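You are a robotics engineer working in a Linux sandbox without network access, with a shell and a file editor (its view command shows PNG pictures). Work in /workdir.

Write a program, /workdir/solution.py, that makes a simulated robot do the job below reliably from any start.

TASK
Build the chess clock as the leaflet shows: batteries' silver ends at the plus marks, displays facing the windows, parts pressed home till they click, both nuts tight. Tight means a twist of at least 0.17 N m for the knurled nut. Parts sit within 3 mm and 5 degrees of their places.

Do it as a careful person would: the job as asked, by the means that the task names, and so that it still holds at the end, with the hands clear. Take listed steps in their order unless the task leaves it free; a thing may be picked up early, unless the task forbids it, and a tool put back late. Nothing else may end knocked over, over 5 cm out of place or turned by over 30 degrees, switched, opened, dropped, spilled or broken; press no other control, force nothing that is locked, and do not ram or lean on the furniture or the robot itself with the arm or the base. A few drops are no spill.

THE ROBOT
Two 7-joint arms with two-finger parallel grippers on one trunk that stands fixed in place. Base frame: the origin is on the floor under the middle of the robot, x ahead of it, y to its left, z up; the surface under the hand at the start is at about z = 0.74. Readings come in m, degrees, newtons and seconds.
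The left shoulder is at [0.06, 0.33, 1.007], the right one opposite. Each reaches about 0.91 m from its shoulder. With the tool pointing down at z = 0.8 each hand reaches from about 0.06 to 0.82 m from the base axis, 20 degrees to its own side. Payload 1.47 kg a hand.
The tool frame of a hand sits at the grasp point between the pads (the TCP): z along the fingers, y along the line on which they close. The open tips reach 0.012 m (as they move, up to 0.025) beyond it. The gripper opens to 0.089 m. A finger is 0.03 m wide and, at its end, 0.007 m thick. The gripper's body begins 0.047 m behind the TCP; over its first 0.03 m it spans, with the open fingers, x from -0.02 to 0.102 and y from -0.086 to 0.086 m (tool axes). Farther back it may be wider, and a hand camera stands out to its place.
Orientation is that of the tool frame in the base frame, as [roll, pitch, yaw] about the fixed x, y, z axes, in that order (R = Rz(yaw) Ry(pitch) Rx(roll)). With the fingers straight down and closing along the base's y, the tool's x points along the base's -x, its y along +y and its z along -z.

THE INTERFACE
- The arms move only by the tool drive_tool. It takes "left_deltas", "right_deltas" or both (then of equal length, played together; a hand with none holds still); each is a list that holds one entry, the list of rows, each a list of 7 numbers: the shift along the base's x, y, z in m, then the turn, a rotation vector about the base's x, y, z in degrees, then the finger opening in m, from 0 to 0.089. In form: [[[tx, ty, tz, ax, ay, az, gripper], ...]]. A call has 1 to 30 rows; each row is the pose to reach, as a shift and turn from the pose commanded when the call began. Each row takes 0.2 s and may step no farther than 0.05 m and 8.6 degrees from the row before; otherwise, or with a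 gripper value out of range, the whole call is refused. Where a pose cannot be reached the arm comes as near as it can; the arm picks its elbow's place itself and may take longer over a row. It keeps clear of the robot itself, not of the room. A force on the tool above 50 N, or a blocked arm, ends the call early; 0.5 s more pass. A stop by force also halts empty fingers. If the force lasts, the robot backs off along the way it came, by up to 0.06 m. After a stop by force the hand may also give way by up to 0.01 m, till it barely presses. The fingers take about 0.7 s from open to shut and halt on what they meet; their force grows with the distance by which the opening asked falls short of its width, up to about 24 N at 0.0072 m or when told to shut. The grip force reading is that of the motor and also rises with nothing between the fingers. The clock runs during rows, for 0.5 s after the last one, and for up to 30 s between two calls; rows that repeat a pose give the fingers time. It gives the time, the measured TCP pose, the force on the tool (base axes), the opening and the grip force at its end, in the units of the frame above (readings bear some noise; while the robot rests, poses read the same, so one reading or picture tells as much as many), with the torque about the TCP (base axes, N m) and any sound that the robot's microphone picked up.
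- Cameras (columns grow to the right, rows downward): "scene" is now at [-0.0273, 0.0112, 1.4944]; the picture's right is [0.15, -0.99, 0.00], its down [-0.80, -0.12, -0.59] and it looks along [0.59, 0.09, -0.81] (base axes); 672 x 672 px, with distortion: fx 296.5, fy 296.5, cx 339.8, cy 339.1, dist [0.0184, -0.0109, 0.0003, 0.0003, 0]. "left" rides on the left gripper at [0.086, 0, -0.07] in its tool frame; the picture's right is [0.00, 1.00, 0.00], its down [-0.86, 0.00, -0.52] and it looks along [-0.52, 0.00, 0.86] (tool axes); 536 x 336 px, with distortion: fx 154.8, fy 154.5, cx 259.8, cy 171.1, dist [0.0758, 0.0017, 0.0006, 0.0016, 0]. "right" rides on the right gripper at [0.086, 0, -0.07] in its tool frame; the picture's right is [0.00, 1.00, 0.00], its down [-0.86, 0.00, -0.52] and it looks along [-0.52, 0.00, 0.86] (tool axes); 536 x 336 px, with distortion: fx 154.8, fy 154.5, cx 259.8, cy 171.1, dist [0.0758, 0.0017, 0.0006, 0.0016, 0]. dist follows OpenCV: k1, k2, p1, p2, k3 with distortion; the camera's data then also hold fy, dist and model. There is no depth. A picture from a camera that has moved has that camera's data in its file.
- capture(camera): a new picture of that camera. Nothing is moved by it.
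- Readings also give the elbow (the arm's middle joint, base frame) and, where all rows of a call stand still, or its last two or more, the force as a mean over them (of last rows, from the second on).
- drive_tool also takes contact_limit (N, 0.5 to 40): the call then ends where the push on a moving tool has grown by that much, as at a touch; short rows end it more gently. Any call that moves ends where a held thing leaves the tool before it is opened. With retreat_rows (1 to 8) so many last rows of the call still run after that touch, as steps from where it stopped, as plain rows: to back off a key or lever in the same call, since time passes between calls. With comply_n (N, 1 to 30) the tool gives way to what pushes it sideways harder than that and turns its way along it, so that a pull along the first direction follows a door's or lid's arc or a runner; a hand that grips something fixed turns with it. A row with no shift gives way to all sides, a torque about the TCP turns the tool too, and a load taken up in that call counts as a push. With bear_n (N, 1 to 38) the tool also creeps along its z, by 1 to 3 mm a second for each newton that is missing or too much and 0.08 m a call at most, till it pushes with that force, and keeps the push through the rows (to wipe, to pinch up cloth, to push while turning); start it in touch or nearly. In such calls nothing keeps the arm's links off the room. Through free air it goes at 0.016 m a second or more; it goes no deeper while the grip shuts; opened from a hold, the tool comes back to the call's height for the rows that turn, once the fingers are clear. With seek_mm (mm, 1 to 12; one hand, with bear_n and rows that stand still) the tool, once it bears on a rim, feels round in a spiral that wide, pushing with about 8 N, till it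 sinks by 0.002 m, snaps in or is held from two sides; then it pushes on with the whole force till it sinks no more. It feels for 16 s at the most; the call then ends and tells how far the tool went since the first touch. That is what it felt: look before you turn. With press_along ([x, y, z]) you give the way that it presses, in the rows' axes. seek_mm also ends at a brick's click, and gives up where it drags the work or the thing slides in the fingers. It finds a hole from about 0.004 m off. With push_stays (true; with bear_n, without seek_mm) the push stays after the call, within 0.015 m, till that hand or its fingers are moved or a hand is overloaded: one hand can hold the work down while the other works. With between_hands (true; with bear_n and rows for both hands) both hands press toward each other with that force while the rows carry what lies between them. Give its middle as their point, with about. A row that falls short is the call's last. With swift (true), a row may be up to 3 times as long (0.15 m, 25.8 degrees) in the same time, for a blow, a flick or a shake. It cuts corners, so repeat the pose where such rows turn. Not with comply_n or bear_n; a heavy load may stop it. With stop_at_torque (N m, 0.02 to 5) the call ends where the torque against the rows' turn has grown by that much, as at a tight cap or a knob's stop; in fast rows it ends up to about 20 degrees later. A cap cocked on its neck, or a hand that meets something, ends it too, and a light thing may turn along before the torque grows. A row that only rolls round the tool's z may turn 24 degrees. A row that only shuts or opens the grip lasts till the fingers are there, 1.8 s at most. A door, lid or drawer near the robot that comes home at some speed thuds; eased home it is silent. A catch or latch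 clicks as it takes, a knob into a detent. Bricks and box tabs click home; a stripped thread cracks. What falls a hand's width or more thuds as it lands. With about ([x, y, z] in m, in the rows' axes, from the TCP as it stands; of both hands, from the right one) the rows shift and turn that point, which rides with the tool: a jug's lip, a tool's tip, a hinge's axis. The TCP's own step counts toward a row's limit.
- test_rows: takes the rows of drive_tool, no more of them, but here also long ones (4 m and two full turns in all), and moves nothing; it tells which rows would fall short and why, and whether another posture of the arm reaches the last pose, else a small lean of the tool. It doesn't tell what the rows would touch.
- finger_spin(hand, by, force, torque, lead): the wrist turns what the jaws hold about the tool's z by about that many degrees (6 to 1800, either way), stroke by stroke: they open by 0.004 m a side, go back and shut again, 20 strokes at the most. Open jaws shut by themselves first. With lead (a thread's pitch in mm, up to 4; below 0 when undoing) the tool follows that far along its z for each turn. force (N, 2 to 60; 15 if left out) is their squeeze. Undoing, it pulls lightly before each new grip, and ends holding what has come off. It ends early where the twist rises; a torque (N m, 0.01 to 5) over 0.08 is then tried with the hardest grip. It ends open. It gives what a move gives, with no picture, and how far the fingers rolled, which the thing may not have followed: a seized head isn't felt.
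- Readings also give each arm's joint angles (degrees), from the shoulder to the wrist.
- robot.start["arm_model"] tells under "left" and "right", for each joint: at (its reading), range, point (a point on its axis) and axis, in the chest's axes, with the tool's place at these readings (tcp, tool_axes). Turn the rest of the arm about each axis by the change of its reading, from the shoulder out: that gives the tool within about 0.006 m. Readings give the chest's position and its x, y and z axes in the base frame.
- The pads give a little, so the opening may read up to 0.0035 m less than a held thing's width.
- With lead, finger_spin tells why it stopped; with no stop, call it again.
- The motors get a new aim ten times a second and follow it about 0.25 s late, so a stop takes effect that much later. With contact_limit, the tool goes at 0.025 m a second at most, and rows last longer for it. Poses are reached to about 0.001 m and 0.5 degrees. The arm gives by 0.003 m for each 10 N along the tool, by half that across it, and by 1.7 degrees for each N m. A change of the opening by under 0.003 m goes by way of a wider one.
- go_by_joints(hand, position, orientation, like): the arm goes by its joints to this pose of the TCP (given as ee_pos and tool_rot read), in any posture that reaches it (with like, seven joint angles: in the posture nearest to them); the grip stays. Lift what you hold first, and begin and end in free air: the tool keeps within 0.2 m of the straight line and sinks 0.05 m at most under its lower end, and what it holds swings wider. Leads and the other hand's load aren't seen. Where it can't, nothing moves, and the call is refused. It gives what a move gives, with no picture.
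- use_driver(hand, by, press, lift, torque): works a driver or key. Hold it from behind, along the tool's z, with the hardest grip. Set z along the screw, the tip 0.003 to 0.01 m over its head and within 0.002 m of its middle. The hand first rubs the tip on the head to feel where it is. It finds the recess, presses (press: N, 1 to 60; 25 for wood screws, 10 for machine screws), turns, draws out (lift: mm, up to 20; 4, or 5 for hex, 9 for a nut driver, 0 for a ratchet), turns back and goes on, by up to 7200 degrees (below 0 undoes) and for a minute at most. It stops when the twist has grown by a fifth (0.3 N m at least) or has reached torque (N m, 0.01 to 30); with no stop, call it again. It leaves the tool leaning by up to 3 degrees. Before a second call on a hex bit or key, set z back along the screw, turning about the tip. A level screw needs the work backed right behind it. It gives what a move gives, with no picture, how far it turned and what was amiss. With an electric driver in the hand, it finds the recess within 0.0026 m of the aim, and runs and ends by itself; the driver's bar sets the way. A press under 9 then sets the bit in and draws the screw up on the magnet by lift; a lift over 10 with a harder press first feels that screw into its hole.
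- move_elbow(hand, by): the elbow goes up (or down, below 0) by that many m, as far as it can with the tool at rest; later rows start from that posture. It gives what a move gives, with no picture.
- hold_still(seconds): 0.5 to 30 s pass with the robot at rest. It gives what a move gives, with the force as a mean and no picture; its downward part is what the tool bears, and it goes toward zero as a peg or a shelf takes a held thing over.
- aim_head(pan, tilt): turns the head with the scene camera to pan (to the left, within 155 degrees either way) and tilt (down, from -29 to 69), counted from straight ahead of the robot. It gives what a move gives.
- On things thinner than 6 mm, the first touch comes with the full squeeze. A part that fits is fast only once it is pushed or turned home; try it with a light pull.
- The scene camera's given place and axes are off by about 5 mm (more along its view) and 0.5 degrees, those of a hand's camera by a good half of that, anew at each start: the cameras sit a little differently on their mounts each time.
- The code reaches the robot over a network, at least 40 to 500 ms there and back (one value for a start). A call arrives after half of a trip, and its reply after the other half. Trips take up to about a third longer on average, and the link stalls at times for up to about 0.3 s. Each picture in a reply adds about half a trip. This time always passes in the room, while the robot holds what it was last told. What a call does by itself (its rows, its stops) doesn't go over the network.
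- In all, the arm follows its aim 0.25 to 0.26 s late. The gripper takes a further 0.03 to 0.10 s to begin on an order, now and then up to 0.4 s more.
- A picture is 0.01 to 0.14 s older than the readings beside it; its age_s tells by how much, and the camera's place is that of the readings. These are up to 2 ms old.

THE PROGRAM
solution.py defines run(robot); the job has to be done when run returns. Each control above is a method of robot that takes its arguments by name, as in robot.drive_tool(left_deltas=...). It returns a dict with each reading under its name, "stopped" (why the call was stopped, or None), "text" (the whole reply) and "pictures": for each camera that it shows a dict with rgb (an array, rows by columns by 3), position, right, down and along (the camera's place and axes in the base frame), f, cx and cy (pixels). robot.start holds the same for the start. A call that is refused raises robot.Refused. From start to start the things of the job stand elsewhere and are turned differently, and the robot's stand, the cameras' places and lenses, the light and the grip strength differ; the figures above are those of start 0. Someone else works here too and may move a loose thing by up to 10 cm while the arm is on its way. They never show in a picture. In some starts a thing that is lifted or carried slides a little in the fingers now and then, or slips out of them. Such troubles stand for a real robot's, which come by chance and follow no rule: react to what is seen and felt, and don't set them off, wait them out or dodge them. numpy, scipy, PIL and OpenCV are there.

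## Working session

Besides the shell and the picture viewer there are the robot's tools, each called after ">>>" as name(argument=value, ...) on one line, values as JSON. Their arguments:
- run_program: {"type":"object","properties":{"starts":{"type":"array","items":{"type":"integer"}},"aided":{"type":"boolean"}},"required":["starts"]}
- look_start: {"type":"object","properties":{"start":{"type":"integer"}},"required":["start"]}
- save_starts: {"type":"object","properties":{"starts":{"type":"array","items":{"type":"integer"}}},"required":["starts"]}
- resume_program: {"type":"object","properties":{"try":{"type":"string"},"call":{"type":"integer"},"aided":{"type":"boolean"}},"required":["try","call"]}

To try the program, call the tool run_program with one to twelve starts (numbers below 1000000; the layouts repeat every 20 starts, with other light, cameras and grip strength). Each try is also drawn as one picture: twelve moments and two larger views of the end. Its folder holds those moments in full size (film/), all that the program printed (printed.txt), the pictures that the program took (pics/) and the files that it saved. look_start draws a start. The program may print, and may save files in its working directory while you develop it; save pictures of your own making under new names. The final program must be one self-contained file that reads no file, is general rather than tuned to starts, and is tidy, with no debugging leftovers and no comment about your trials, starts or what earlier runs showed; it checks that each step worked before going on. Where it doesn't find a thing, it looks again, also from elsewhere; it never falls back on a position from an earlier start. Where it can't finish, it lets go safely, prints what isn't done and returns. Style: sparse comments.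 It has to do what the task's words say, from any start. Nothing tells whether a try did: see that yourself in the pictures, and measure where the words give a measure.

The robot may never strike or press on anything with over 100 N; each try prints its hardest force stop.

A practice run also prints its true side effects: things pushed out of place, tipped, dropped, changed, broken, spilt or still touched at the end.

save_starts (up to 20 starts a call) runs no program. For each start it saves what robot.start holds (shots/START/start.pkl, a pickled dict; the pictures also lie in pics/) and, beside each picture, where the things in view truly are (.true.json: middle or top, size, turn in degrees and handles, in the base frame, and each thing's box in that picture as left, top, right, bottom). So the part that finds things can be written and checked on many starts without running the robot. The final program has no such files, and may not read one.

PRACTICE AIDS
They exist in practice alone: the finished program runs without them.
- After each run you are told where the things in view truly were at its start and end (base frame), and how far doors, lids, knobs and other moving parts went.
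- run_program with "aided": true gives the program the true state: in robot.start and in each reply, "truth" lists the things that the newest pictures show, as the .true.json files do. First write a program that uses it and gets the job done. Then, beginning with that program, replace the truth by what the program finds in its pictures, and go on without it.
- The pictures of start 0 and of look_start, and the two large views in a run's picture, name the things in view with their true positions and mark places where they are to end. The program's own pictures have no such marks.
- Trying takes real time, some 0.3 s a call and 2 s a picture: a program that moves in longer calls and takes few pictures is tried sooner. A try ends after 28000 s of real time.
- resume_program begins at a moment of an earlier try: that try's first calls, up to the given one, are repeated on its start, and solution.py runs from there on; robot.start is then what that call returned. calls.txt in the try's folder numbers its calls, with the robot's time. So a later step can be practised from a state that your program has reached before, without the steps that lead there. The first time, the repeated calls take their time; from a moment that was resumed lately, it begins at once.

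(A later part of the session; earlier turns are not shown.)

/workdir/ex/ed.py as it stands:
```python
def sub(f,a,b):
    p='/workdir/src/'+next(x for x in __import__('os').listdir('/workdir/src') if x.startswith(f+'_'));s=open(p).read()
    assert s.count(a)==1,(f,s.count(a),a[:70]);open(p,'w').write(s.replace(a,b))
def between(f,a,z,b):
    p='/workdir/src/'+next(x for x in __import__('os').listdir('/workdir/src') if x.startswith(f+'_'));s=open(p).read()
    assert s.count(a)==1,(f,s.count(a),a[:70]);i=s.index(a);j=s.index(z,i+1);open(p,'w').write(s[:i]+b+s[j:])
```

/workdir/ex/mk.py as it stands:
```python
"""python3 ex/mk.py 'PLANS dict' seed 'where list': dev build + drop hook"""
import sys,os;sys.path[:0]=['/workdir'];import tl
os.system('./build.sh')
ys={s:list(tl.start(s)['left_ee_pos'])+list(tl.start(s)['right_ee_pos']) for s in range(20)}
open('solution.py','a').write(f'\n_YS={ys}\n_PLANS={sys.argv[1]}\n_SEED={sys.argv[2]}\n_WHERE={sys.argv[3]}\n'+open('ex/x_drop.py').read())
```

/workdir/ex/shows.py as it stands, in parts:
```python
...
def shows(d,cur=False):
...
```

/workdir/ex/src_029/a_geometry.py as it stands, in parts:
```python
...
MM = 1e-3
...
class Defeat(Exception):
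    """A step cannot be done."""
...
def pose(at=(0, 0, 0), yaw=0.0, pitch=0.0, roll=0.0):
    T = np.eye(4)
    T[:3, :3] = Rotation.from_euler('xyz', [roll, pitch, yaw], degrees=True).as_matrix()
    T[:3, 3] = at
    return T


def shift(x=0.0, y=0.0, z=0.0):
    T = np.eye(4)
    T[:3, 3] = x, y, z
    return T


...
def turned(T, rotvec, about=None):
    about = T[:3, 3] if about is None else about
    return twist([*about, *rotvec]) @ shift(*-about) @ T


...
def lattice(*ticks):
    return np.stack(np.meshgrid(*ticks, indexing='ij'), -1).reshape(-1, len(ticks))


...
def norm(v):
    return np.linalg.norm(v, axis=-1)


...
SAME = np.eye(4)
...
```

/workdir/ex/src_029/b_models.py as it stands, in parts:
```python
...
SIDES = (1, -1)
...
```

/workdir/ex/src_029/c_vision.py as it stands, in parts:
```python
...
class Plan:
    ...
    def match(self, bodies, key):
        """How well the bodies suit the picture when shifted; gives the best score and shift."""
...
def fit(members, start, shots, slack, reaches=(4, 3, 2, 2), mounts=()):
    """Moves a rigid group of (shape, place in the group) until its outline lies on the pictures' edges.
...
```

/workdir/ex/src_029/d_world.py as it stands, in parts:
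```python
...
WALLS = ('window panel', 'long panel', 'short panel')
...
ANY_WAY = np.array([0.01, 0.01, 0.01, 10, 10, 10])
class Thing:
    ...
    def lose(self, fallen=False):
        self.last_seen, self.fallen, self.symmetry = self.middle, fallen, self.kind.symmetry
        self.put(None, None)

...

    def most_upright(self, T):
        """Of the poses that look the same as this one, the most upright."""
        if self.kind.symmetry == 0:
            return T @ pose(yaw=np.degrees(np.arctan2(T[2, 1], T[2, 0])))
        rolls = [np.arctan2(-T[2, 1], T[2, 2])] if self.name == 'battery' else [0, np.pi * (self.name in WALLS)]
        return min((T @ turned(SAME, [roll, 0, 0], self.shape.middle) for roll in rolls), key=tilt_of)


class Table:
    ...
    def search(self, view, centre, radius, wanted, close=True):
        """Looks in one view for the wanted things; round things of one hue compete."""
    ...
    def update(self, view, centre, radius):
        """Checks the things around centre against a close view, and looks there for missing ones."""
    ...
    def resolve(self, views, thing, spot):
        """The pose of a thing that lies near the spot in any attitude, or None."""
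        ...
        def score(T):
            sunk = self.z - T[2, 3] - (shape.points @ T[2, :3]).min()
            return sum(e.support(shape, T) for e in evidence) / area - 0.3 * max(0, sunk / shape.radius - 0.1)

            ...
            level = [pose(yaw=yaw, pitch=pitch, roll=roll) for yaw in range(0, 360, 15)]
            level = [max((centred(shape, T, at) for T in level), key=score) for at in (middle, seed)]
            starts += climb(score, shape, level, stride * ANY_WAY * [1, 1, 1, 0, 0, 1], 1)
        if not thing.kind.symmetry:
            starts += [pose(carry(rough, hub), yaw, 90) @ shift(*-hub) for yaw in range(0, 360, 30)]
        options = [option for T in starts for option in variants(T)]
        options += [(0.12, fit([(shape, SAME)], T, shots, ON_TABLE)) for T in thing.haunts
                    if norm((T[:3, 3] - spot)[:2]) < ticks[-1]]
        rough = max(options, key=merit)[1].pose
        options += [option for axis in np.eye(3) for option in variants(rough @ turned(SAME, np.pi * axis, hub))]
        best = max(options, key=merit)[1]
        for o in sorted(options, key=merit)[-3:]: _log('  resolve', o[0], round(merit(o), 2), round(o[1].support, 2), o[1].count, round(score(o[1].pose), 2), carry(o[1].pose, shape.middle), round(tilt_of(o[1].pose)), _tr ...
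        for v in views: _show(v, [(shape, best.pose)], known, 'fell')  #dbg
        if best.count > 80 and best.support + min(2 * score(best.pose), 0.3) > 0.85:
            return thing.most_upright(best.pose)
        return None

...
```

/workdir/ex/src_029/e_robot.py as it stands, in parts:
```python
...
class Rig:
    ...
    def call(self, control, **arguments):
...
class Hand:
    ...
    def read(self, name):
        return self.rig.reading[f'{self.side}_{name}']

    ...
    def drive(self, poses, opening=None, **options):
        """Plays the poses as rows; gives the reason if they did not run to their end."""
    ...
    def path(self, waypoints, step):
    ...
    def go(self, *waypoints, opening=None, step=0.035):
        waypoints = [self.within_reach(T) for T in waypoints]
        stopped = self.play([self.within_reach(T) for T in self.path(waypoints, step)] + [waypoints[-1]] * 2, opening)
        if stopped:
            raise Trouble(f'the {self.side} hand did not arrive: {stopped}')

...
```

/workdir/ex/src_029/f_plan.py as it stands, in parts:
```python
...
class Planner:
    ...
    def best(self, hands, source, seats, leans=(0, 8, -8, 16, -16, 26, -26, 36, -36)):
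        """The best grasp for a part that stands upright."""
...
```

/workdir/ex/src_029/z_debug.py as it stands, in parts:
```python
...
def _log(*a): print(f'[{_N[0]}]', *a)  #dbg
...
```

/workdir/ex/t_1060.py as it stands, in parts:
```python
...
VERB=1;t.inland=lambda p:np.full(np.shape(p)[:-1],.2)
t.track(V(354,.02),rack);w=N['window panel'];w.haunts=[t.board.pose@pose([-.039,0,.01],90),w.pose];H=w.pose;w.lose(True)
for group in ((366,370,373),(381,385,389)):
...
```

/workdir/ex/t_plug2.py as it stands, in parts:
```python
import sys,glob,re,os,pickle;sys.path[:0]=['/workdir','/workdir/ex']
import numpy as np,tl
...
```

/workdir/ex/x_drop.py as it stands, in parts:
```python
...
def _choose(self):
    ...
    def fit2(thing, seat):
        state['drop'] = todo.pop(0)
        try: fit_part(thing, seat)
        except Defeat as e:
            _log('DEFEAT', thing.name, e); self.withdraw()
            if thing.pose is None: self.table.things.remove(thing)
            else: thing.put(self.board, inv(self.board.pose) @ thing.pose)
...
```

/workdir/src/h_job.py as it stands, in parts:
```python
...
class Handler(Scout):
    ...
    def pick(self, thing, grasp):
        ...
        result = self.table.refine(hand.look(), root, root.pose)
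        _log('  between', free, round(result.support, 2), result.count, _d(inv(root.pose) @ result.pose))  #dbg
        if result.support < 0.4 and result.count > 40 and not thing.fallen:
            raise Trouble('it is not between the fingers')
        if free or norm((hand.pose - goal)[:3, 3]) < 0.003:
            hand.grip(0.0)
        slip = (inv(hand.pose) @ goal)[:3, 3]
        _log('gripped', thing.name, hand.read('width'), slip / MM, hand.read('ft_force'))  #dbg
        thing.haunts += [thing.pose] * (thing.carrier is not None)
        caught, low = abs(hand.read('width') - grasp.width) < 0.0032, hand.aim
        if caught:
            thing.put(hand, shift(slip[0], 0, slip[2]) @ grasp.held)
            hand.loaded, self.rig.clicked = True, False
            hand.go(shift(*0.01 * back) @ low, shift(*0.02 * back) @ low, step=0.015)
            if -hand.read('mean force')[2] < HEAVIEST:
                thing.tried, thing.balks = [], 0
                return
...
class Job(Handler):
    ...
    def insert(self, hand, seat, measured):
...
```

```bash
cd /workdir && python3 - <<'E'
import sys
sys.path.insert(0,'/workdir/ex')
from ed import *
sub('d',"""    def most_upright(self, T):""",'''    def perches(self):
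        """The poses in which it can drop back into its holder's slot: right in, or with one end on the rim."""
        depth, half = self.carrier.shape.high[2] - self.place[2, 3], self.shape.high[0]
        return [self.pose @ turned(SAME, [0, end * depth / half / 2, 0], [end * half, 0, 0]) for end in (0, 1, -1)]

    def most_upright(self, T):''')
sub('h',"thing.haunts += [thing.pose] * (thing.carrier is not None)","thing.haunts += thing.perches() if thing.carrier else []")
E
sed -n '/^def turned/,/^def [a-z]*(/p' src/a_geometry.py | head -12
sed -i 's/,90),w.pose\];H/,90)]+w.perches();H/; /for z,p in/,$d' ex/t_1060.py && OMP_NUM_THREADS=1 python3 ex/t_1060.py 2>&1 | grep -v track | cut -c1-160
```

```text
def turned(T, rotvec, about=None):
    about = T[:3, 3] if about is None else about
    return twist([*about, *rotvec]) @ shift(*-about) @ T


def carry(T, points):
0.9076612474763575 485.36 99.87 739.95 0.00 0.00 -0.09
Traceback (most recent call last):
  File "/workdir/ex/t_1060.py", line 20, in <module>
  File "<string>", line 647, in perches
  File "<string>", line 49, in turned
TypeError: bad operand type for unary -: 'list'
```

```bash
cd /workdir && python3 - <<'E'
import sys
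sys.path.insert(0,'/workdir/ex')
from ed import *
sub('d',"""        depth, half = self.carrier.shape.high[2] - self.place[2, 3], self.shape.high[0]
        return [self.pose @ turned(SAME, [0, end * depth / half / 2, 0], [end * half, 0, 0]) for end in (0, 1, -1)]
""","""        end = self.shape.high * (1, 0, 0)
        slope = (self.carrier.shape.high[2] - self.place[2, 3]) / (2 * end[0])
        return [self.pose @ turned(SAME, [0, side * slope, 0], side * end) for side in (0, *SIDES)]
""")
E
OMP_NUM_THREADS=1 python3 ex/t_1060.py 2>&1 | grep -v track | cut -c1-160; cat ex/x_drop.py | tail -12 | cut -c1-200
```

```text
0.9076612474763575 485.36 99.87 739.95 0.00 0.00 -0.09
  resolve 0.1 2.13 0.38 743 -0.02 [0.5720777  0.39304677 0.78095482] 180 
  resolve 0.12 2.26 0.57 544 -0.03 [0.57531179 0.40634592 0.76895482] 0 
  resolve 0.12 2.45 0.76 519 0.01 [0.57512451 0.40489009 0.77488169] 4 
RESULT None 6.893710136413574
  resolve 0 2.01 0.87 433 0.03 [0.57563218 0.40676329 0.77467016] 176 
  resolve 0.12 2.11 0.4 573 -0.01 [0.57533631 0.40555452 0.76895482] 0 
  resolve 0.12 2.39 0.76 419 0.03 [0.57498495 0.40429825 0.77488169] 4 
RESULT None 7.563829183578491
            if thing.pose is None: self.table.things.remove(thing)
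            else: thing.put(self.board, inv(self.board.pose) @ thing.pose)
    def align2(hand, seat, measured):
        if state.pop('drop', 0):
            thing = self.load(hand); goal = self.board.pose @ seat @ inv(thing.place); t = rng.choice(_WHERE)
            p = (1 - t) * hand.posture(hand.aim) + t * hand.posture(goal); p[2] = goal[2, 3] - seat[2, 3] + .1
            self.bring(hand, hand.posed(p)); _log('DROP', thing.name, t)
            hand.drive([shift(x=.002) @ hand.aim, shift(x=.004) @ hand.aim, hand.aim], hand.read('width') + .004); hand.drive([hand.aim] * 3, 0.0)
        align(hand, seat, measured)
    self.fit_part, self.align = fit2, align2
    _build(self)
_build, Job.build = Job.build, _choose
```

```bash
cd /workdir && python3 - <<'E'
import sys
sys.path.insert(0,'/workdir/ex')
from ed import *
sub('d',"""        return [self.pose @ turned(SAME, [0, side * slope, 0], side * end) for side in (0, *SIDES)]
""","""        return [self.pose @ turned(shift(-0.003 * side), [0, side * slope, 0], side * end) for side in (0, *SIDES)]
""")
sub('d',"""        if best.count > 80 and best.support + min(2 * score(best.pose), 0.3) > 0.85:
""","""        colour = np.clip(2 * score(best.pose), 0.13 if thing.name in WALLS else -1, 0.3)    # wood on wood shows none
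        if best.count > 80 and best.support + colour > 0.85:
""")
E
OMP_NUM_THREADS=1 python3 ex/t_1060.py 2>&1 | grep -v track | cut -c1-160
grep -h "resolve" keep/0*/*/log.txt | wc -l
python3 - <<'E'
import glob,re
for f in sorted(glob.glob('/workdir/keep/0[12]*/*/log.txt')):
    L=open(f).read().split('\n');cur=''
    for i,l in enumerate(L):
        m=re.match(r'\[\d+\] (?:LOST|TROUBLE|PLAN) (\w+ ?\w*)',l)
        if m:cur=m[1]
        if ' resolve ' in l and ' resolve ' not in L[i+1] and 'panel' in cur and 'top' not in cur:
            print(f[18:-8],cur,re.sub(' +',' ',l)[:110],'FOUND' in L[i+1])
E
```

```text
0.9076612474763575 485.36 99.87 739.95 0.00 0.00 -0.09
  resolve 0.1 2.13 0.38 743 -0.02 [0.5720777  0.39304677 0.78095482] 180 
  resolve 0.12 2.26 0.57 544 -0.03 [0.57531179 0.40634592 0.76895482] 0 
  resolve 0.12 2.54 0.85 514 0.01 [0.57568584 0.40676852 0.77510235] 4 
RESULT -3.84 -0.05 6.22 0.01 4.22 -0.14 7.262413263320923
  resolve 0 2.01 0.87 433 0.03 [0.57563218 0.40676329 0.77467016] 176 
  resolve 0.12 2.11 0.4 573 -0.01 [0.57533631 0.40555452 0.76895482] 0 
  resolve 0.12 2.52 0.88 418 0.03 [0.5757003  0.406713   0.77510235] 4 
RESULT -3.79 -0.02 6.22 0.01 4.22 -0.20 7.459166526794434
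1206
016_start5 long panel [94] resolve 0.03 2.47 0.79 620 0.13 [0.6862 0.0229 0.7652] 179 true-est [ 0.8 0.1 -0.2] True
016_start5 window panel [138] resolve 0.03 2.72 0.85 992 0.38 [ 0.5452 -0.1033 0.744 ] 94 true-est [-0.2 0.3 -2. ] True
016_start5 window panel [164] resolve 0.05 2.77 0.85 1092 0.41 [ 0.5614 -0.1038 0.7422] 90 true-est [-0.4 -0.2 -0.2] True
016_start5 window panel [184] resolve 0.05 2.79 0.87 1091 0.41 [ 0.5612 -0.1038 0.7422] 90 true-est [-0.2 -0.2 -0.2] True
016_start5 window panel [197] resolve 0.05 2.81 0.88 1099 0.41 [ 0.5612 -0.1037 0.7422] 90 true-est [-0.2 -0.3 -0.2] True
016_start5 window panel [211] resolve 0.05 2.77 0.85 1091 0.41 [ 0.5612 -0.1037 0.7422] 90 true-est [-0.2 -0.3 -0.2] True
016_start5 window panel [226] resolve 0.03 2.8 0.9 1068 0.41 [ 0.5613 -0.1038 0.7428] 91 true-est [-0.3 -0.2 -0.8] True
016_start5 window panel [247] resolve 0.03 2.77 0.88 1046 0.41 [ 0.5613 -0.1038 0.7428] 91 true-est [-0.3 -0.2 -0.8] True
016_start5 window panel [259] resolve 0.05 2.78 0.86 1091 0.41 [ 0.5613 -0.1037 0.7422] 90 true-est [-0.3 -0.3 -0.2] True
016_start5 window panel [274] resolve 0.05 2.82 0.9 1102 0.41 [ 0.5611 -0.1038 0.7422] 90 true-est [-0.1 -0.2 -0.2] True
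016_start5 window panel [289] resolve 0.05 2.76 0.84 1090 0.41 [ 0.5613 -0.1038 0.7422] 90 true-est [-0.3 -0.2 -0.2] True
016_start5 window panel [303] resolve 0.05 2.79 0.87 1090 0.41 [ 0.5612 -0.1037 0.7422] 90 true-est [-0.2 -0.3 -0.2] True
016_start5 window panel [318] resolve 0.03 2.79 0.9 1046 0.41 [ 0.5613 -0.1037 0.7429] 91 true-est [-0.3 -0.3 -0.9] True
016_start5 short panel [345] resolve 0.03 1.91 0.35 371 0.16 [0.5134 0.2109 0.7813] 138 true-est [ 88.6 34.1 -12.3] False
016_start5 short panel [360] resolve 0 2.09 0.34 497 0.64 [0.4838 0.2505 0.7612] 91 true-est [118.2 -5.5 7.8] False
016_start5 short panel [373] resolve 0 2.17 0.59 383 0.3 [0.4896 0.2391 0.7555] 73 true-est [112.4 5.9 13.5] False
016_start5 short panel [384] resolve 0 2.38 0.67 481 0.56 [0.4979 0.25 0.7469] 88 true-est [104.1 -5. 22.1] True
016_start5 short panel [618] resolve 0 2.52 0.93 327 0.46 [ 0.6377 -0.1752 0.7814] 90 true-est [-0.7 0.2 -0.4] True
016_start5 short panel [738] resolve 0.05 1.9 0.15 498 0.49 [0.53 0.0631 0.7422] 90 true-est [ 13. -24.1 29.8] False
016_start5 short panel [755] resolve 0 2.06 0.33 494 0.58 [0.5268 0.0708 0.761 ] 94 true-est [ 16.2 -31.8 11. ] False
016_start5 short panel [766] resolve 0 2.22 0.48 520 0.58 [0.5343 0.0784 0.7556] 65 true-est [ 8.7 -39.4 16.4] False
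016_start5 short panel [781] resolve 0.1 1.65 0.16 265 -0.01 [0.6028 0.2459 0.7692] 0 true-est [ 10.2 -128.9 11.8] False
016_start5 short panel [792] resolve 0.05 1.95 0.18 500 0.54 [0.525 0.0713 0.7422] 90 true-est [ 18. -32.3 29.8] False
016_start5 short panel [811] resolve 0 1.95 0.26 454 0.53 [0.5317 0.0693 0.7577] 86 true-est [ 11.3 -30.3 14.3] False
016_start5 short panel [828] resolve 0 1.84 0.32 412 0.05 [0.673 0.2101 0.7871] 56 true-est [-60. -93.1 -6.1] False
016_start5 short panel [848] resolve 0.03 2.04 0.31 475 0.54 [0.521 0.0607 0.7511] 73 true-est [ 22. -21.7 20.9] False
016_start5 short panel [860] resolve 0 1.89 0.41 302 0.18 [0.6089 0.1153 0.77 ] 4 true-est [ 4.1 1.7 11. ] False
016_start5 short panel [872] resolve 0.1 1.96 0.63 139 0.0 [ 0.6381 -0.1898 0.7752] 0 true-est [35.9 89.8 -0.2] True
016_start5 short panel [892] resolve 0.1 1.68 0.2 293 -0.14 [ 0.6397 -0.1888 0.7752] 0 true-est [34.3 88.8 -0.2] False
016_start5 short panel [914] resolve 0 2.07 0.34 494 0.58 [0.5268 0.071 0.7608] 95 true-est [ 16.2 -32. 11.2] False
016_start5 short panel [926] resolve 0.03 2.08 0.34 471 0.57 [0.5347 0.0775 0.7545] 70 true-est [ 8.3 -38.5 17.5] False
016_start5 short panel [942] resolve 0.05 1.58 0.0 450 -0.0 [ 0.5177 -0.3821 0.7422] 90 true-est [169.3 24.1 6.8] False
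016_start5 short panel [957] resolve 0 2.06 0.33 498 0.59 [0.5246 0.0736 0.7609] 97 true-est [ 18.4 -34.6 11.1] False
016_start5 short panel [968] resolve 0 2.18 0.32 434 1.16 [0.681 0.1921 0.8177] 91 true-est [-68. -75.1 -36.7] False
016_start5 short panel [980] resolve 0.1 1.85 0.37 249 0.0 [ 0.6373 -0.1903 0.7752] 0 true-est [36.7 90.3 -0.2] False
016_start5 short panel [996] resolve 0 2.25 0.57 469 0.47 [0.5346 0.0782 0.7555] 114 true-est [ 8.4 -39.2 16.5] False
016_start5 short panel [1024] resolve 0.05 1.88 0.14 486 0.48 [0.5302 0.0627 0.7422] 90 true-est [ 12.8 -23.7 29.8] False
017_start3 window panel [135] resolve 0.12 2.62 0.95 427 0.12 [0.4961 0.0488 0.7753] 0 true-est [-0.1 0.2 -0.3] True
017_start5 window panel [520] resolve 0.1 2.6 0.77 818 0.17 [0.6821 0.2048 0.7578] 90 true-est [-0.1 -0.8 0.2] True
018_start34 short panel [317] resolve 0.1 2.54 0.81 439 0.36 [0.5451 0.2265 0.7578] 90  True
025_start1032 short panel [405] resolve 0.12 2.26 0.76 236 0.04 [0.7082 0.2241 0.7689] 0  False
025_start1032 short panel [424] resolve 0.12 2.37 0.82 272 0.07 [0.7082 0.2236 0.7689] 0  True
026_start1052 short panel [419] resolve 0.12 2.37 0.83 272 0.07 [0.7088 0.2252 0.7687] 0  True
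```

```bash
cd /workdir && python3 - <<'E'
s=open('ex/x_drop.py').read()
s=s.replace("            p = (1 - t)","""            if t < 0:
                mv = thing.pose[:3, :3] @ [rng.choice([-1, 1]) * rng.uniform(.002, .005), rng.normal() * .0004, 0]; _log('DROP', thing.name, mv)
                hand.go(shift(*mv) @ hand.aim); hand.drive([hand.aim] * 3, hand.read('width') + .004); hand.drive([shift(z=.04) @ hand.aim] * 2); hand.drive([hand.aim] * 3, 0.0)
            p = (1 - t)""")
s=s.replace("        state['drop'] = todo.pop(0)\n","        state['drop'] = todo.pop(0); state['calls'] = 0\n")
s=s.replace("    self.fit_part, self.align = fit2, align2","""    call = self.rig.call
    def call2(*a, **k):
        state['calls'] = state.get('calls', 0) + 1
        if state['calls'] == 150: raise Defeat('BUDGET')
        return call(*a, **k)
    self.rig.call = call2
    self.fit_part, self.align = fit2, align2""")
open('ex/x_drop.py','w').write(s)
E
python3 ex/mk.py '{s:(([4,7,8],[4,7,8]) if s%2 else ([5,6,9],[5,6,9])) for s in range(20)}' 3 '[-1]' && python3 -c "import solution"
```

```text
2010 solution.py
```

>>> run_program(starts=[0,1,2,7,12,13], aided=true)

```text
start 0: the program ran to its end; ended at 760 s after 326 calls; force stops 0; side effects: none; picture: runs/030_start0/film.png
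truly, at the start (base frame, m): window panel middle [0.575, 0.405, 0.769], turned -106.0 degrees; long panel middle [0.623, 0.391, 0.769], turned -106.0 degrees; short panel middle [0.541, 0.469, 0.769], turned -106.0 degrees; short panel middle [0.512, 0.369, 0.769], turned -106.0 degrees; top panel middle [0.553, -0.177, 0.749], turned -131.0 degrees; timer module middle [0.602, -0.32, 0.747], turned -145.0 degrees; buzzer middle [0.41, 0.296, 0.748], turned -109.0 degrees; battery middle [0.399, 0.242, 0.747], turned -91.0 degrees; display module middle [0.332, 0.336, 0.762], turned -96.0 degrees; battery middle [0.414, 0.557, 0.747], turned 112.0 degrees; display module middle [0.323, 0.251, 0.762], turned -96.0 degrees; knurled nut middle [0.38, -0.126, 0.746], turned -55.0 degrees; knurled nut middle [0.391, -0.344, 0.746], turned 54.0 degrees; large button middle [0.401, 0.083, 0.748], turned 116.0 degrees; large button middle [0.652, 0.122, 0.748], turned -139.0 degrees; small button middle [0.398, 0.014, 0.748], turned 22.0 degrees
truly, at the end (base frame, m): window panel middle [0.575, 0.405, 0.769], turned -106.0 degrees; long panel middle [0.524, 0.101, 0.775], turned 90.0 degrees; short panel middle [0.541, 0.468, 0.769], turned -106.0 degrees; short panel middle [0.515, 0.377, 0.775], turned -106.0 degrees; top panel middle [0.553, -0.177, 0.749], turned -131.0 degrees; timer module middle [0.602, -0.32, 0.747], turned -145.0 degrees; buzzer middle [0.41, 0.296, 0.748], turned -109.0 degrees; battery middle [0.399, 0.242, 0.747], turned -91.0 degrees; display module middle [0.332, 0.336, 0.762], turned -96.0 degrees; battery middle [0.414, 0.557, 0.747], turned 112.0 degrees; display module middle [0.455, 0.056, 0.771], turned -90.0 degrees; knurled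 nut middle [0.38, -0.126, 0.746], turned -55.0 degrees; knurled nut middle [0.391, -0.344, 0.746], turned 54.0 degrees; large button middle [0.401, 0.083, 0.748], turned 116.0 degrees; large button middle [0.652, 0.122, 0.748], turned -139.0 degrees; small button middle [0.398, 0.014, 0.748], turned 22.0 degrees
[324] DEFEAT short panel BUDGET
The clock is built.

start 1: the program ran to its end; ended at 1075 s after 410 calls; force stops 0; side effects: none; picture: runs/030_start1/film.png
truly, at the start (base frame, m): window panel middle [0.514, 0.148, 0.769], turned -95.0 degrees; long panel middle [0.563, 0.144, 0.769], turned -95.0 degrees; short panel middle [0.469, 0.205, 0.769], turned -95.0 degrees; short panel middle [0.459, 0.101, 0.769], turned -95.0 degrees; top panel middle [0.55, -0.535, 0.749], turned 76.0 degrees; timer module middle [0.4, -0.155, 0.747], turned -158.0 degrees; buzzer middle [0.362, -0.545, 0.748], turned -42.0 degrees; battery middle [0.318, 0.002, 0.747], turned 11.0 degrees; display module middle [0.363, 0.159, 0.762], turned -97.0 degrees; battery middle [0.398, 0.241, 0.747], turned -35.0 degrees; display module middle [0.352, 0.074, 0.762], turned -97.0 degrees; knurled nut middle [0.447, -0.316, 0.746], turned 159.0 degrees; knurled nut middle [0.403, -0.425, 0.746], turned -64.0 degrees; large button middle [0.41, -0.257, 0.748], turned -70.0 degrees; large button middle [0.328, -0.197, 0.748], turned 125.0 degrees; small button middle [0.593, -0.223, 0.748], turned 136.0 degrees
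truly, at the end (base frame, m): window panel middle [0.51, 0.15, 0.781], turned -100.0 degrees; long panel middle [0.564, 0.144, 0.769], turned -95.0 degrees; short panel middle [0.469, 0.205, 0.769], turned -95.0 degrees; short panel middle [0.459, 0.098, 0.775], turned -95.0 degrees; top panel middle [0.55, -0.535, 0.749], turned 76.0 degrees; timer module middle [0.4, -0.155, 0.747], turned -158.0 degrees; buzzer middle [0.362, -0.545, 0.748], turned -42.0 degrees; battery middle [0.318, 0.002, 0.747], turned 11.0 degrees; display module middle [0.363, 0.159, 0.762], turned -97.0 degrees; battery middle [0.398, 0.241, 0.747], turned -35.0 degrees; display module middle [0.454, -0.056, 0.771], turned -90.0 degrees; knurled nut middle [0.447, -0.316, 0.746], turned 159.0 degrees; knurled nut middle [0.403, -0.425, 0.746], turned -64.0 degrees; large button middle [0.41, -0.257, 0.748], turned -70.0 degrees; large button middle [0.328, -0.197, 0.748], turned 125.0 degrees; small button middle [0.593, -0.223, 0.748], turned 136.0 degrees
[407] DEFEAT short panel BUDGET
The clock is built.

start 2: the program ran to its end; ended at 701 s after 311 calls; force stops 0; side effects: none; picture: runs/030_start2/film.png
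truly, at the start (base frame, m): window panel middle [0.721, 0.281, 0.769], turned -76.0 degrees; long panel middle [0.77, 0.293, 0.769], turned -76.0 degrees; short panel middle [0.66, 0.32, 0.769], turned -76.0 degrees; short panel middle [0.685, 0.219, 0.769], turned -76.0 degrees; top panel middle [0.802, -0.186, 0.749], turned -4.0 degrees; timer module middle [0.707, -0.086, 0.747], turned 14.0 degrees; buzzer middle [0.73, 0.047, 0.748], turned 133.0 degrees; battery middle [0.498, 0.302, 0.747], turned 160.0 degrees; display module middle [0.469, 0.197, 0.762], turned -83.0 degrees; battery middle [0.513, 0.024, 0.747], turned 118.0 degrees; display module middle [0.479, 0.111, 0.762], turned -83.0 degrees; knurled nut middle [0.457, -0.287, 0.746], turned -121.0 degrees; knurled nut middle [0.476, -0.358, 0.746], turned -117.0 degrees; large button middle [0.519, -0.109, 0.748], turned 136.0 degrees; large button middle [0.43, -0.111, 0.748], turned -63.0 degrees; small button middle [0.533, -0.43, 0.748], turned 29.0 degrees
truly, at the end (base frame, m): window panel middle [0.721, 0.282, 0.769], turned -76.0 degrees; long panel middle [0.674, 0.049, 0.775], turned -90.0 degrees; short panel middle [0.66, 0.32, 0.769], turned -76.0 degrees; short panel middle [0.635, -0.036, 0.775], turned 180.0 degrees; top panel middle [0.802, -0.186, 0.749], turned -4.0 degrees; timer module middle [0.707, -0.086, 0.747], turned 14.0 degrees; buzzer middle [0.73, 0.047, 0.748], turned 133.0 degrees; battery middle [0.498, 0.302, 0.747], turned 160.0 degrees; display module middle [0.469, 0.197, 0.762], turned -84.0 degrees; battery middle [0.513, 0.024, 0.747], turned 118.0 degrees; display module middle [0.605, 0.006, 0.771], turned -90.0 degrees; knurled nut middle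 [0.457, -0.287, 0.746], turned -121.0 degrees; knurled nut middle [0.476, -0.358, 0.746], turned -117.0 degrees; large button middle [0.519, -0.109, 0.748], turned 136.0 degrees; large button middle [0.43, -0.111, 0.748], turned -63.0 degrees; small button middle [0.533, -0.43, 0.748], turned 29.0 degrees
[308] DONE short panel board 634.85 49.99 740.31 0.00 0.00 -0.17 true-est [ 0.4  0.  -0.3]
The clock is built.

start 7: the program ran to its end; ended at 572 s after 261 calls; force stops 0; side effects: none; picture: runs/030_start7/film.png
truly, at the start (base frame, m): window panel middle [0.567, 0.214, 0.769], turned -92.0 degrees; long panel middle [0.617, 0.212, 0.769], turned -92.0 degrees; short panel middle [0.519, 0.267, 0.769], turned -92.0 degrees; short panel middle [0.515, 0.163, 0.769], turned -92.0 degrees; top panel middle [0.66, -0.273, 0.749], turned 64.0 degrees; timer module middle [0.472, -0.309, 0.747], turned 38.0 degrees; buzzer middle [0.709, -0.048, 0.748], turned 133.0 degrees; battery middle [0.677, 0.139, 0.747], turned 173.0 degrees; display module middle [0.432, 0.132, 0.762], turned -95.0 degrees; battery middle [0.741, 0.048, 0.747], turned -22.0 degrees; display module middle [0.425, 0.046, 0.762], turned -95.0 degrees; knurled nut middle [0.502, -0.413, 0.746], turned 119.0 degrees; knurled nut middle [0.413, -0.418, 0.746], turned 98.0 degrees; large button middle [0.663, 0.072, 0.748], turned 100.0 degrees; large button middle [0.724, -0.126, 0.748], turned -51.0 degrees; small button middle [0.47, -0.122, 0.748], turned 18.0 degrees
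truly, at the end (base frame, m): window panel middle [0.546, -0.05, 0.775], turned -90.0 degrees; long panel middle [0.617, 0.212, 0.769], turned -92.0 degrees; short panel middle [0.519, 0.267, 0.769], turned -92.0 degrees; short panel middle [0.585, 0.036, 0.775], turned 180.0 degrees; top panel middle [0.66, -0.273, 0.749], turned 64.0 degrees; timer module middle [0.472, -0.309, 0.747], turned 38.0 degrees; buzzer middle [0.709, -0.048, 0.748], turned 133.0 degrees; battery middle [0.677, 0.139, 0.747], turned 173.0 degrees; display module middle [0.432, 0.132, 0.762], turned -95.0 degrees; battery middle [0.741, 0.048, 0.747], turned -22.0 degrees; display module middle [0.555, -0.006, 0.771], turned -90.0 degrees; knurled nut middle [0.502, -0.413, 0.746], turned 119.0 degrees; knurled nut middle [0.413, -0.418, 0.746], turned 98.0 degrees; large button middle [0.663, 0.072, 0.748], turned 100.0 degrees; large button middle [0.724, -0.126, 0.748], turned -51.0 degrees; small button middle [0.47, -0.122, 0.748], turned 18.0 degrees
The clock is built.
   [260] go_by_ l {'hand': 'left', 'position': [0.584, 0.0364, 0.9799], 'orientation': [-180.0, 0.0, 0.1], 'like': [29.24616616466902, 10, 0, 100, 0, 75, 29.346166164669]} F[-0.1, -0.1, -0.3] w0.0079

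start 12: the program ran to its end; ended at 588 s after 238 calls; force stops 0; side effects: none; picture: runs/030_start12/film.png
truly, at the start (base frame, m): window panel middle [0.751, 0.28, 0.769], turned -85.0 degrees; long panel middle [0.8, 0.284, 0.769], turned -85.0 degrees; short panel middle [0.696, 0.328, 0.769], turned -85.0 degrees; short panel middle [0.705, 0.224, 0.769], turned -85.0 degrees; top panel middle [0.696, -0.398, 0.749], turned -88.0 degrees; timer module middle [0.754, -0.048, 0.747], turned -83.0 degrees; buzzer middle [0.508, -0.3, 0.748], turned 31.0 degrees; battery middle [0.469, 0.262, 0.747], turned -177.0 degrees; display module middle [0.529, 0.194, 0.762], turned -82.0 degrees; battery middle [0.591, 0.355, 0.747], turned 145.0 degrees; display module middle [0.541, 0.109, 0.762], turned -82.0 degrees; knurled nut middle [0.49, -0.357, 0.746], turned 30.0 degrees; knurled nut middle [0.54, -0.357, 0.746], turned -82.0 degrees; large button middle [0.558, -0.522, 0.748], turned -106.0 degrees; large button middle [0.509, -0.004, 0.748], turned -39.0 degrees; small button middle [0.543, -0.101, 0.748], turned 42.0 degrees
truly, at the end (base frame, m): window panel middle [0.754, 0.281, 0.769], turned -85.0 degrees; long panel middle [0.674, -0.001, 0.775], turned -90.0 degrees; short panel middle [0.699, 0.328, 0.769], turned -85.0 degrees; short panel middle [0.635, -0.086, 0.775], turned 0.0 degrees; top panel middle [0.696, -0.398, 0.749], turned -88.0 degrees; timer module middle [0.754, -0.048, 0.747], turned -83.0 degrees; buzzer middle [0.508, -0.3, 0.748], turned 31.0 degrees; battery middle [0.469, 0.262, 0.747], turned -177.0 degrees; display module middle [0.528, 0.194, 0.762], turned -82.0 degrees; battery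 middle [0.591, 0.355, 0.747], turned 145.0 degrees; display module middle [0.605, -0.044, 0.771], turned -90.0 degrees; knurled nut middle [0.49, -0.357, 0.746], turned 30.0 degrees; knurled nut middle [0.54, -0.357, 0.746], turned -82.0 degrees; large button middle [0.558, -0.522, 0.748], turned -106.0 degrees; large button middle [0.509, -0.004, 0.748], turned -39.0 degrees; small button middle [0.543, -0.101, 0.748], turned 42.0 degrees
[235] DONE short panel board 634.36 -0.18 739.57 0.00 0.00 -0.10 true-est [0.8 0.2 0.4]
The clock is built.

start 13: the program ran to its end; ended at 617 s after 286 calls; force stops 0; side effects: none; picture: runs/030_start13/film.png
truly, at the start (base frame, m): window panel middle [0.732, 0.313, 0.769], turned -101.0 degrees; long panel middle [0.781, 0.304, 0.769], turned -101.0 degrees; short panel middle [0.692, 0.374, 0.769], turned -101.0 degrees; short panel middle [0.673, 0.272, 0.769], turned -101.0 degrees; top panel middle [0.777, -0.11, 0.749], turned -96.0 degrees; timer module middle [0.536, -0.36, 0.747], turned 107.0 degrees; buzzer middle [0.477, 0.037, 0.748], turned -126.0 degrees; battery middle [0.574, 0.401, 0.747], turned 45.0 degrees; display module middle [0.497, 0.197, 0.762], turned -101.0 degrees; battery middle [0.452, 0.309, 0.747], turned -100.0 degrees; display module middle [0.48, 0.113, 0.762], turned -101.0 degrees; knurled nut middle [0.478, -0.13, 0.746], turned -101.0 degrees; knurled nut middle [0.605, -0.267, 0.746], turned 27.0 degrees; large button middle [0.466, -0.289, 0.748], turned 172.0 degrees; large button middle [0.528, 0.032, 0.748], turned -30.0 degrees; small button middle [0.48, -0.083, 0.748], turned -46.0 degrees
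truly, at the end (base frame, m): window panel middle [0.596, 0.05, 0.775], turned 90.0 degrees; long panel middle [0.781, 0.304, 0.769], turned -101.0 degrees; short panel middle [0.693, 0.374, 0.769], turned -101.0 degrees; short panel middle [0.635, 0.136, 0.775], turned -180.0 degrees; top panel middle [0.777, -0.11, 0.749], turned -96.0 degrees; timer module middle [0.536, -0.36, 0.747], turned 107.0 degrees; buzzer middle [0.477, 0.037, 0.748], turned -126.0 degrees; battery middle [0.574, 0.401, 0.747], turned 45.0 degrees; display module middle [0.497, 0.197, 0.762], turned -102.0 degrees; battery middle [0.452, 0.309, 0.747], turned -100.0 degrees; display module middle [0.605, 0.094, 0.771], turned -90.0 degrees; knurled nut middle [0.478, -0.13, 0.746], turned -101.0 degrees; knurled nut middle [0.605, -0.267, 0.746], turned 27.0 degrees; large button middle [0.466, -0.289, 0.748], turned 172.0 degrees; large button middle [0.528, 0.032, 0.748], turned -30.0 degrees; small button middle [0.48, -0.083, 0.748], turned -46.0 degrees
The clock is built.
   [285] go_by_ l {'hand': 'left', 'position': [0.6396, 0.1356, 0.9799], 'orientation': [-179.9, -8.2, 0.3], 'like': [18.500145192284496, 10, 0, 100, 0, 75, 18.30731328322406]} F[0.0, -0.9, 0.5] w0.0079
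```

```bash
cd /workdir && mkdir -p keep/030 && cp -r runs/030_* keep/030/ && python3 - <<'E'
import glob,re
for s in (0,1,2,7,12,13):
    L=open(f'/workdir/keep/030/030_start{s}/log.txt').read().split('\n');print('==',s);k=0
    for i,l in enumerate(L):
        if re.search('DROP',l):k=0
        if ' resolve ' in l and ' resolve ' not in L[i+1]:
            k+=1
            if k<4:print(re.sub(' +',' ',l)[:100])
        elif re.search('DROP|TROUBLE|DONE|NUDGE|SETDOWN|HANDOVER|DEFEAT',l) and 'left the f' not in l: print(re.sub(' +',' ',l)[:60 if 'DONE' not in l else 24])
E
```

```text
== 0
[75] DROP display [-0.0001 -0.0027 0. ]
[93] resolve 0.12 2.64 0.99 371 0.15 [0.3232 0.2515 0.762 ] 0 true-est [-0.2 -0.5 -0. ]
[112] DONE display board
[126] DROP long panel [0.0009 0.0036 0. ]
[143] resolve 0.12 2.51 0.94 315 0.05 [0.6245 0.3948 0.7752] 4 true-est [-0.5 -0.8 -0.2]
[175] DONE long panel bo
[189] DROP short panel [ 0.0009 0.0033 -0. ]
[206] resolve 0.12 2.1 0.54 305 0.03 [0.514 0.3717 0.7751] 10 true-est [ 1. 5.3 -0.1]
[222] resolve 0.1 2.05 0.46 391 -0.01 [0.514 0.3735 0.781 ] 0 true-est [ 1. 3.5 -6. ]
[236] resolve 0.1 2.0 0.38 448 -0.01 [0.5146 0.3748 0.781 ] 0 true-est [ 0.4 2.2 -6. ]
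[324] DEFEAT short panel BUDGET
== 1
[68] DROP display [ 0.0002 -0.0036 0. ]
[86] resolve 0 2.8 0.91 1375 0.27 [0.3811 0.0691 0.7493] 109 true-est [-0.1 -0.1 -0.3]
[97] HANDOVER display -5.807891468713942 [ 0.44 -0.01 1.02 1
[131] DONE display board
[144] DROP window panel [ 0.0009 0.0022 -0. ]
[159] resolve 0.1 2.19 0.39 909 -0.0 [0.507 0.1437 0.7809] 180 true-est [3. 6.3 0.1]
[177] resolve 0 2.15 0.68 350 0.01 [0.5103 0.1494 0.7801] 179 true-est [-0.3 0.6 0.9]
[193] resolve 0.1 1.66 0.17 686 -0.11 [0.3556 0.0773 0.7739] 180 true-est [103.4 23.7 -4.9]
[257] DEFEAT window panel it is nowhere to be seen
[271] DROP short panel [-0.0005 -0.0044 0. ]
[288] resolve 0.12 2.16 0.6 305 0.04 [0.4594 0.0996 0.7751] 10 true-est [-0.4 -1.6 -0.1]
[303] resolve 0.12 2.07 0.52 300 0.02 [0.4598 0.1017 0.7751] 10 true-est [-0.8 -3.7 -0.1]
[325] resolve 0.1 1.8 0.24 402 -0.13 [0.356 0.0717 0.7837] 90 true-est [103. 26.3 -8.7]
[407] DEFEAT short panel BUDGET
== 2
[74] DROP display [ 0.0004 -0.0044 0. ]
[91] resolve 0 2.71 0.96 595 0.49 [0.4471 0.1041 0.7472] 102 true-est [-0.1 -0.1 -0.2]
[106] HANDOVER display -5.736520188126361 [ 0.53 0.02 1.01 3
[126] DONE display board
[142] DROP long panel [-0.0011 0.0027 0. ]
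[157] resolve 0.12 2.47 0.88 344 0.03 [0.769 0.2956 0.7755] 4 true-est [-0. -0.6 -0.5]
[185] DONE long panel bo
[195] DROP short panel [ 0.0011 -0.0031 -0. ]
[212] resolve 0 2.7 1.0 503 0.49 [0.662 0.2136 0.7529] 117 true-est [0. 0.4 0.1]
[238] TROUBLE short panel it sticks
[250] SETDOWN short panel [ 0.4907 -0.1739 0.7403] 50.025614
[267] resolve 0.1 2.72 0.9 494 0.57 [ 0.4919 -0.1783 0.7423] 90 true-est [ 0.1 0.3 -0.3]
[281] HANDOVER short panel -5.6110787395883 [ 0.53 -0. 1.02 
[308] DONE short panel b
== 7
[68] DROP display [-0.0006 -0.0026 0. ]
[85] resolve 0.12 2.71 0.98 505 0.17 [0.4246 0.0479 0.7651] 7 true-est [0.4 0.1 0.9]
[107] DONE display board
[119] DROP window panel [ 0.0002 0.0024 -0. ]
[134] resolve 0.12 2.67 0.89 744 0.04 [0.5677 0.2139 0.7689] 0 true-est [ 0.3 -0.9 0.1]
[163] DONE window panel 
[175] DROP short panel [-0.0005 -0.0041 0. ]
[192] resolve 0 2.69 1.0 503 0.46 [0.4912 0.1646 0.7523] 116 true-est [-0.2 -0.6 -0.3]
[205] SETDOWN short panel [ 0.4412 -0.2016 0.7399] 64.142882
[222] resolve 0 2.72 1.0 494 0.58 [ 0.4378 -0.2014 0.7423] 93 true-est [ 0.2 -0.6 -0.3]
[233] HANDOVER short panel -4.909012413978182 [ 0.5 0.01 1.0
[258] DONE short panel b
== 12
[83] DROP display [ 0.0001 -0.0045 -0. ]
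[101] resolve 0.1 2.98 0.99 1340 0.28 [0.4956 0.095 0.7431] 90 true-est [ 0.4 0. -0.1]
[113] HANDOVER display -5.616353060168974 [ 0.53 -0. 1.02 23
[135] DONE display board
[144] DROP long panel [-0.0003 0.0021 -0. ]
[160] resolve 0.12 2.36 0.77 328 0.04 [0.7979 0.2854 0.7747] 4 true-est [ 3.1 -0.4 0.3]
[182] DONE long panel bo
[192] DROP short panel [-0.0007 0.0041 0. ]
[209] resolve 0.12 2.35 0.79 294 0.08 [0.7081 0.2255 0.7747] 10 true-est [-0.1 0.5 0.3]
[235] DONE short panel b
== 13
[76] DROP display [-0.0003 -0.0033 -0. ]
[93] resolve 0.12 2.63 0.96 414 0.13 [0.4799 0.1135 0.7617] 0 true-est [0.1 0.5 0.3]
[113] DONE display board
[123] DROP window panel [ 0.0001 -0.0031 0. ]
[138] resolve 0.12 2.58 0.85 617 0.02 [0.7322 0.3137 0.7687] 0 true-est [-0.2 0.3 0.3]
[162] TROUBLE window panel it sticks
[188] DONE window panel 
[198] DROP short panel [ 0.0014 0.0044 -0. ]
[215] resolve 0 2.66 0.95 503 0.52 [0.6429 0.2781 0.7511] 113 true-est [ 0.1 -0.1 -0.1]
[226] HANDOVER short panel -4.81619765058173 [ 0.53 0.01 1.0
[239] SETDOWN short panel [ 0.603 -0.1423 0.7397] 0.0 2.6041
[256] resolve 0.1 2.45 0.78 444 0.15 [ 0.602 -0.1421 0.7647] 180 true-est [0. 0.1 0.3]
[282] DONE short panel b
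```

```bash
cd /workdir && python3 - <<'E'
import sys
sys.path.insert(0,'/workdir/ex')
from ed import *
s=open('src/d_world.py').read()
a=s.index('    def perches(self):');b=s.index('    def most_upright')
s=s[:a]+'''    def perches(self):
        """The poses in which it can drop back onto its holder: in its slot, with an end on the rim, or on top."""
        end, depth = self.shape.high * (1, 0, 0), self.carrier.shape.high[2] - self.place[2, 3]
        tipped = [turned(shift(-along * side), [0, side * depth / end[0] / 2, 0], side * end)
                  for along, side in product(np.arange(0.002, 0.017, 0.002), SIDES)]
        on_top = [pose([0, y * MM, depth], yaw) for y, yaw in lattice(range(-9, 10, 3), range(-8, 9, 2))]
        return [self.pose @ T for T in [SAME] + tipped + on_top * (self.name in WALLS)]

'''+s[b:]
open('src/d_world.py','w').write(s)
E
grep -n "def lattice" -A4 src/a_geometry.py; grep -n "def apart" -A5 src/*.py
cat > ex/t_perch.py <<'E'
import sys,time,re;sys.path[:0]=['/workdir','/workdir/ex']
import tl,numpy as np
from shows import shows
np.set_printoptions(precision=4,suppress=True)
for spec in sys.argv[1:]:
    d,ns=spec.split(':');d=f'keep/{d[:3]}/{d[:3]}_start{d[4:]}'
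    G,out=shows(d,True);log=open(d+'/log.txt').read();L=[]
    G.update(_log=lambda *a:L.append(a),_show=lambda *a:0,_true=lambda *a:'')
    for n in map(int,ns.split(',')):
        S=[o for o in out if o[0]==n and o[1]=='fell'];name=S[0][5][0];known=S[0][4]
        t=G['Table']();t.bodies=lambda *a:known;t.inland=lambda p:np.full(np.shape(p)[:-1],.2);t.z=known[0][1][2,3]
        l=[l for l in log.split('\n') if l.startswith(f'[{n}]   resolve')][-1];v=[np.array(x.split(),float) for x in re.findall(r'\[([-\d. e]+)\]',l[6:])]
        true=v[0]+(v[1]/1000 if len(v)>1 else 0)
        for x in t.things:
            if x.name in('rack','stand'):x.place=next(T for s,T in known if s is x.shape)
        th=min((x for x in t.things if x.name==name),key=lambda x:np.linalg.norm(x.middle-true));spot=th.middle*[1,1,0]+[0,0,t.z+.02]
        th.haunts=th.perches();th.lose(True);t0=time.time()
        T=t.resolve([o[2] for o in S],th,spot)
        print(d[9:],n,name,*L[-1][1:6],L[-1][7],(true-L[-1][6])*1000,T is not None,round(time.time()-t0),flush=True)
E
(OMP_NUM_THREADS=1 python3 ex/t_perch.py 030_0:143,206,222,236 030_2:157,212 030_7:85,134,192 > /tmp/a.txt 2>&1 &) ; OMP_NUM_THREADS=1 python3 ex/t_perch.py 030_1:159,177,288,303 030_12:160,209 030_13:138,215 2>&1 | cut -c1-160; sleep 15; cut -c1-160 /tmp/a.txt
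```

```text
68:def lattice(*ticks):
69-    return np.stack(np.meshgrid(*ticks, indexing='ij'), -1).reshape(-1, len(ticks))
70-
71-
72-def wrap(angle, period=360.0):
src/a_geometry.py:194:def apart(shape, A, B):
src/a_geometry.py-195-    """How far the shape's corners move between two poses."""
src/a_geometry.py-196-    return norm(carry(A, shape.corners) - carry(B, shape.corners)).max()
src/a_geometry.py-197-
src/a_geometry.py-198-
src/a_geometry.py-199-def cast(bodies, eye, rays):
030_start1 159 window panel 0.12 2.47 0.72 651 0.03 0 [-0.0073 -0.0645  0.0627] True 38
030_start1 177 window panel 0.12 2.25 0.54 562 0.02 0 [0.229  0.685  0.0627] False 35
030_start1 288 short panel 0.12 2.45 0.89 301 0.05 10 [-0.2243  0.2224 -0.5663] True 18
030_start1 303 short panel 0.12 2.43 0.88 293 0.03 10 [-0.3067 -0.0834 -0.5663] True 18
030_start12 160 long panel 0.12 2.17 0.45 576 0.02 0 [-1.312   0.2804 -5.5734] False 20
030_start12 209 short panel 0.12 2.36 0.8 300 0.05 10 [-0.1297  0.4923 -0.2024] True 15
030_start13 138 window panel 0.12 2.58 0.85 617 0.01 0 [-0.1841  0.2949  0.287 ] True 30
030_start13 215 short panel 0 2.66 0.95 503 0.53 67 [ 0.0718 -0.0561 -0.0711] True 13
030_start0 143 long panel 0.12 2.52 0.94 317 0.06 4 [-0.5388 -0.7884 -0.2495] True 22
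030_start0 206 short panel 0.12 2.2 0.63 312 0.04 10 [-0.4329  0.1299 -1.3437] False 18
030_start0 222 short panel 0.12 2.16 0.62 288 0.01 10 [-0.2552  0.7741 -1.6869] False 20
030_start0 236 short panel 0 2.22 0.83 253 0.02 12 [-0.5017 -0.0673 -0.3754] True 21
030_start2 157 long panel 0.12 2.47 0.88 348 0.02 4 [-0.0041 -0.6543 -0.5277] True 18
030_start2 212 short panel 0 2.7 1.0 503 0.49 117 [0.0075 0.3732 0.142 ] True 19
030_start7 85 display 0.12 2.68 0.99 507 0.05 7 [0.453  0.1344 0.5643] True 12
030_start7 134 window panel 0.12 2.67 0.89 744 0.03 0 [ 0.3166 -0.8803  0.1221] True 30
030_start7 192 short panel 0 2.69 1.0 503 0.46 116 [-0.1691 -0.5708 -0.2625] True 16
```

```bash
cd /workdir && python3 - <<'E'
import sys
sys.path.insert(0,'/workdir/ex')
from ed import *
sub('d',"""        rough = max(options, key=merit)[1].pose
        options += [option for axis""","""        options += [(0, fit([(shape, SAME)], result.pose, shots, ANY_WAY, (5, 4, 3, 3, 2, 2)))
                    for _, result in sorted(options, key=merit)[-10:]]
        rough = max(options, key=merit)[1].pose
        options += [option for axis""")
E
(OMP_NUM_THREADS=1 python3 ex/t_perch.py 030_0:143,206,222,236 030_2:157,212 030_7:85,134,192 > /tmp/a.txt 2>&1 &) ; OMP_NUM_THREADS=1 python3 ex/t_perch.py 030_1:159,177,288,303 030_12:160,209 030_13:138,215 2>&1 | cut -c1-160; sleep 5; cut -c1-160 /tmp/a.txt; grep "track rack" keep/030/030_start12/log.txt | cut -c1-90; python3 ex/shows.py keep/030/030_start12 'fell' 160 160 3 500
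```

```text
030_start1 159 window panel 0.12 2.47 0.72 651 0.03 0 [-0.0073 -0.0645  0.0627] True 43
030_start1 177 window panel 0.12 2.25 0.54 562 0.02 0 [0.229  0.685  0.0627] False 35
030_start1 288 short panel 0.12 2.45 0.89 301 0.05 10 [-0.2243  0.2224 -0.5663] True 21
030_start1 303 short panel 0.12 2.43 0.88 293 0.03 10 [-0.3067 -0.0834 -0.5663] True 17
030_start12 160 long panel 0.12 2.17 0.45 576 0.02 0 [-1.312   0.2804 -5.5734] False 25
030_start12 209 short panel 0.12 2.36 0.8 300 0.05 10 [-0.1297  0.4923 -0.2024] True 21
030_start13 138 window panel 0.12 2.58 0.85 617 0.01 0 [-0.1841  0.2949  0.287 ] True 33
030_start13 215 short panel 0 2.66 0.95 503 0.53 67 [ 0.0718 -0.0561 -0.0711] True 14
030_start0 143 long panel 0.12 2.52 0.94 317 0.06 4 [-0.5388 -0.7884 -0.2495] True 24
030_start0 206 short panel 0 2.28 0.83 309 0.04 12 [-0.3128 -0.269  -0.0468] True 22
030_start0 222 short panel 0.12 2.16 0.62 288 0.01 10 [-0.2552  0.7741 -1.6869] False 18
030_start0 236 short panel 0 2.24 0.85 251 0.02 12 [-0.6002 -0.1994 -0.3918] True 18
030_start2 157 long panel 0.12 2.47 0.88 348 0.02 4 [-0.0041 -0.6543 -0.5277] True 20
030_start2 212 short panel 0 2.7 1.0 503 0.49 117 [0.0075 0.3728 0.1434] True 19
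030_start7 85 display 0.12 2.68 0.99 507 0.05 7 [0.453  0.1344 0.5643] True 16
030_start7 134 window panel 0.12 2.67 0.89 744 0.03 0 [ 0.3166 -0.8803  0.1221] True 39
030_start7 192 short panel 0 2.69 1.0 503 0.46 116 [-0.1686 -0.5705 -0.2595] True 17
[55] track rack 0.75 729 -0.90 -2.34 0.00 0.00 0.00 0.11
[138] track rack 0.83 627 -0.52 -0.26 0.00 0.00 0.00 -0.04
[153] track rack 0.75 561 -0.49 3.37 -0.00 0.00 0.00 -0.06
[156] track rack 0.73 509 0.14 0.10 0.00 0.00 0.00 0.07
[160] track rack 0.73 553 0.01 0.22 0.00 0.00 0.00 -0.14
[164] track rack 0.82 522 0.25 -0.18 0.00 0.00 0.00 0.10
[185] track rack 0.82 602 0.19 0.08 0.00 0.00 0.00 -0.06
[201] track rack 0.83 493 0.49 -0.34 -0.00 0.00 0.00 -0.11
[205] track rack 0.7 534 -0.62 0.01 0.00 0.00 0.00 0.21
[209] track rack 0.73 372 -0.61 0.13 0.00 0.00 0.00 0.16
[214] track rack 0.84 512 0.72 -0.13 0.00 0.00 0.00 -0.38
```

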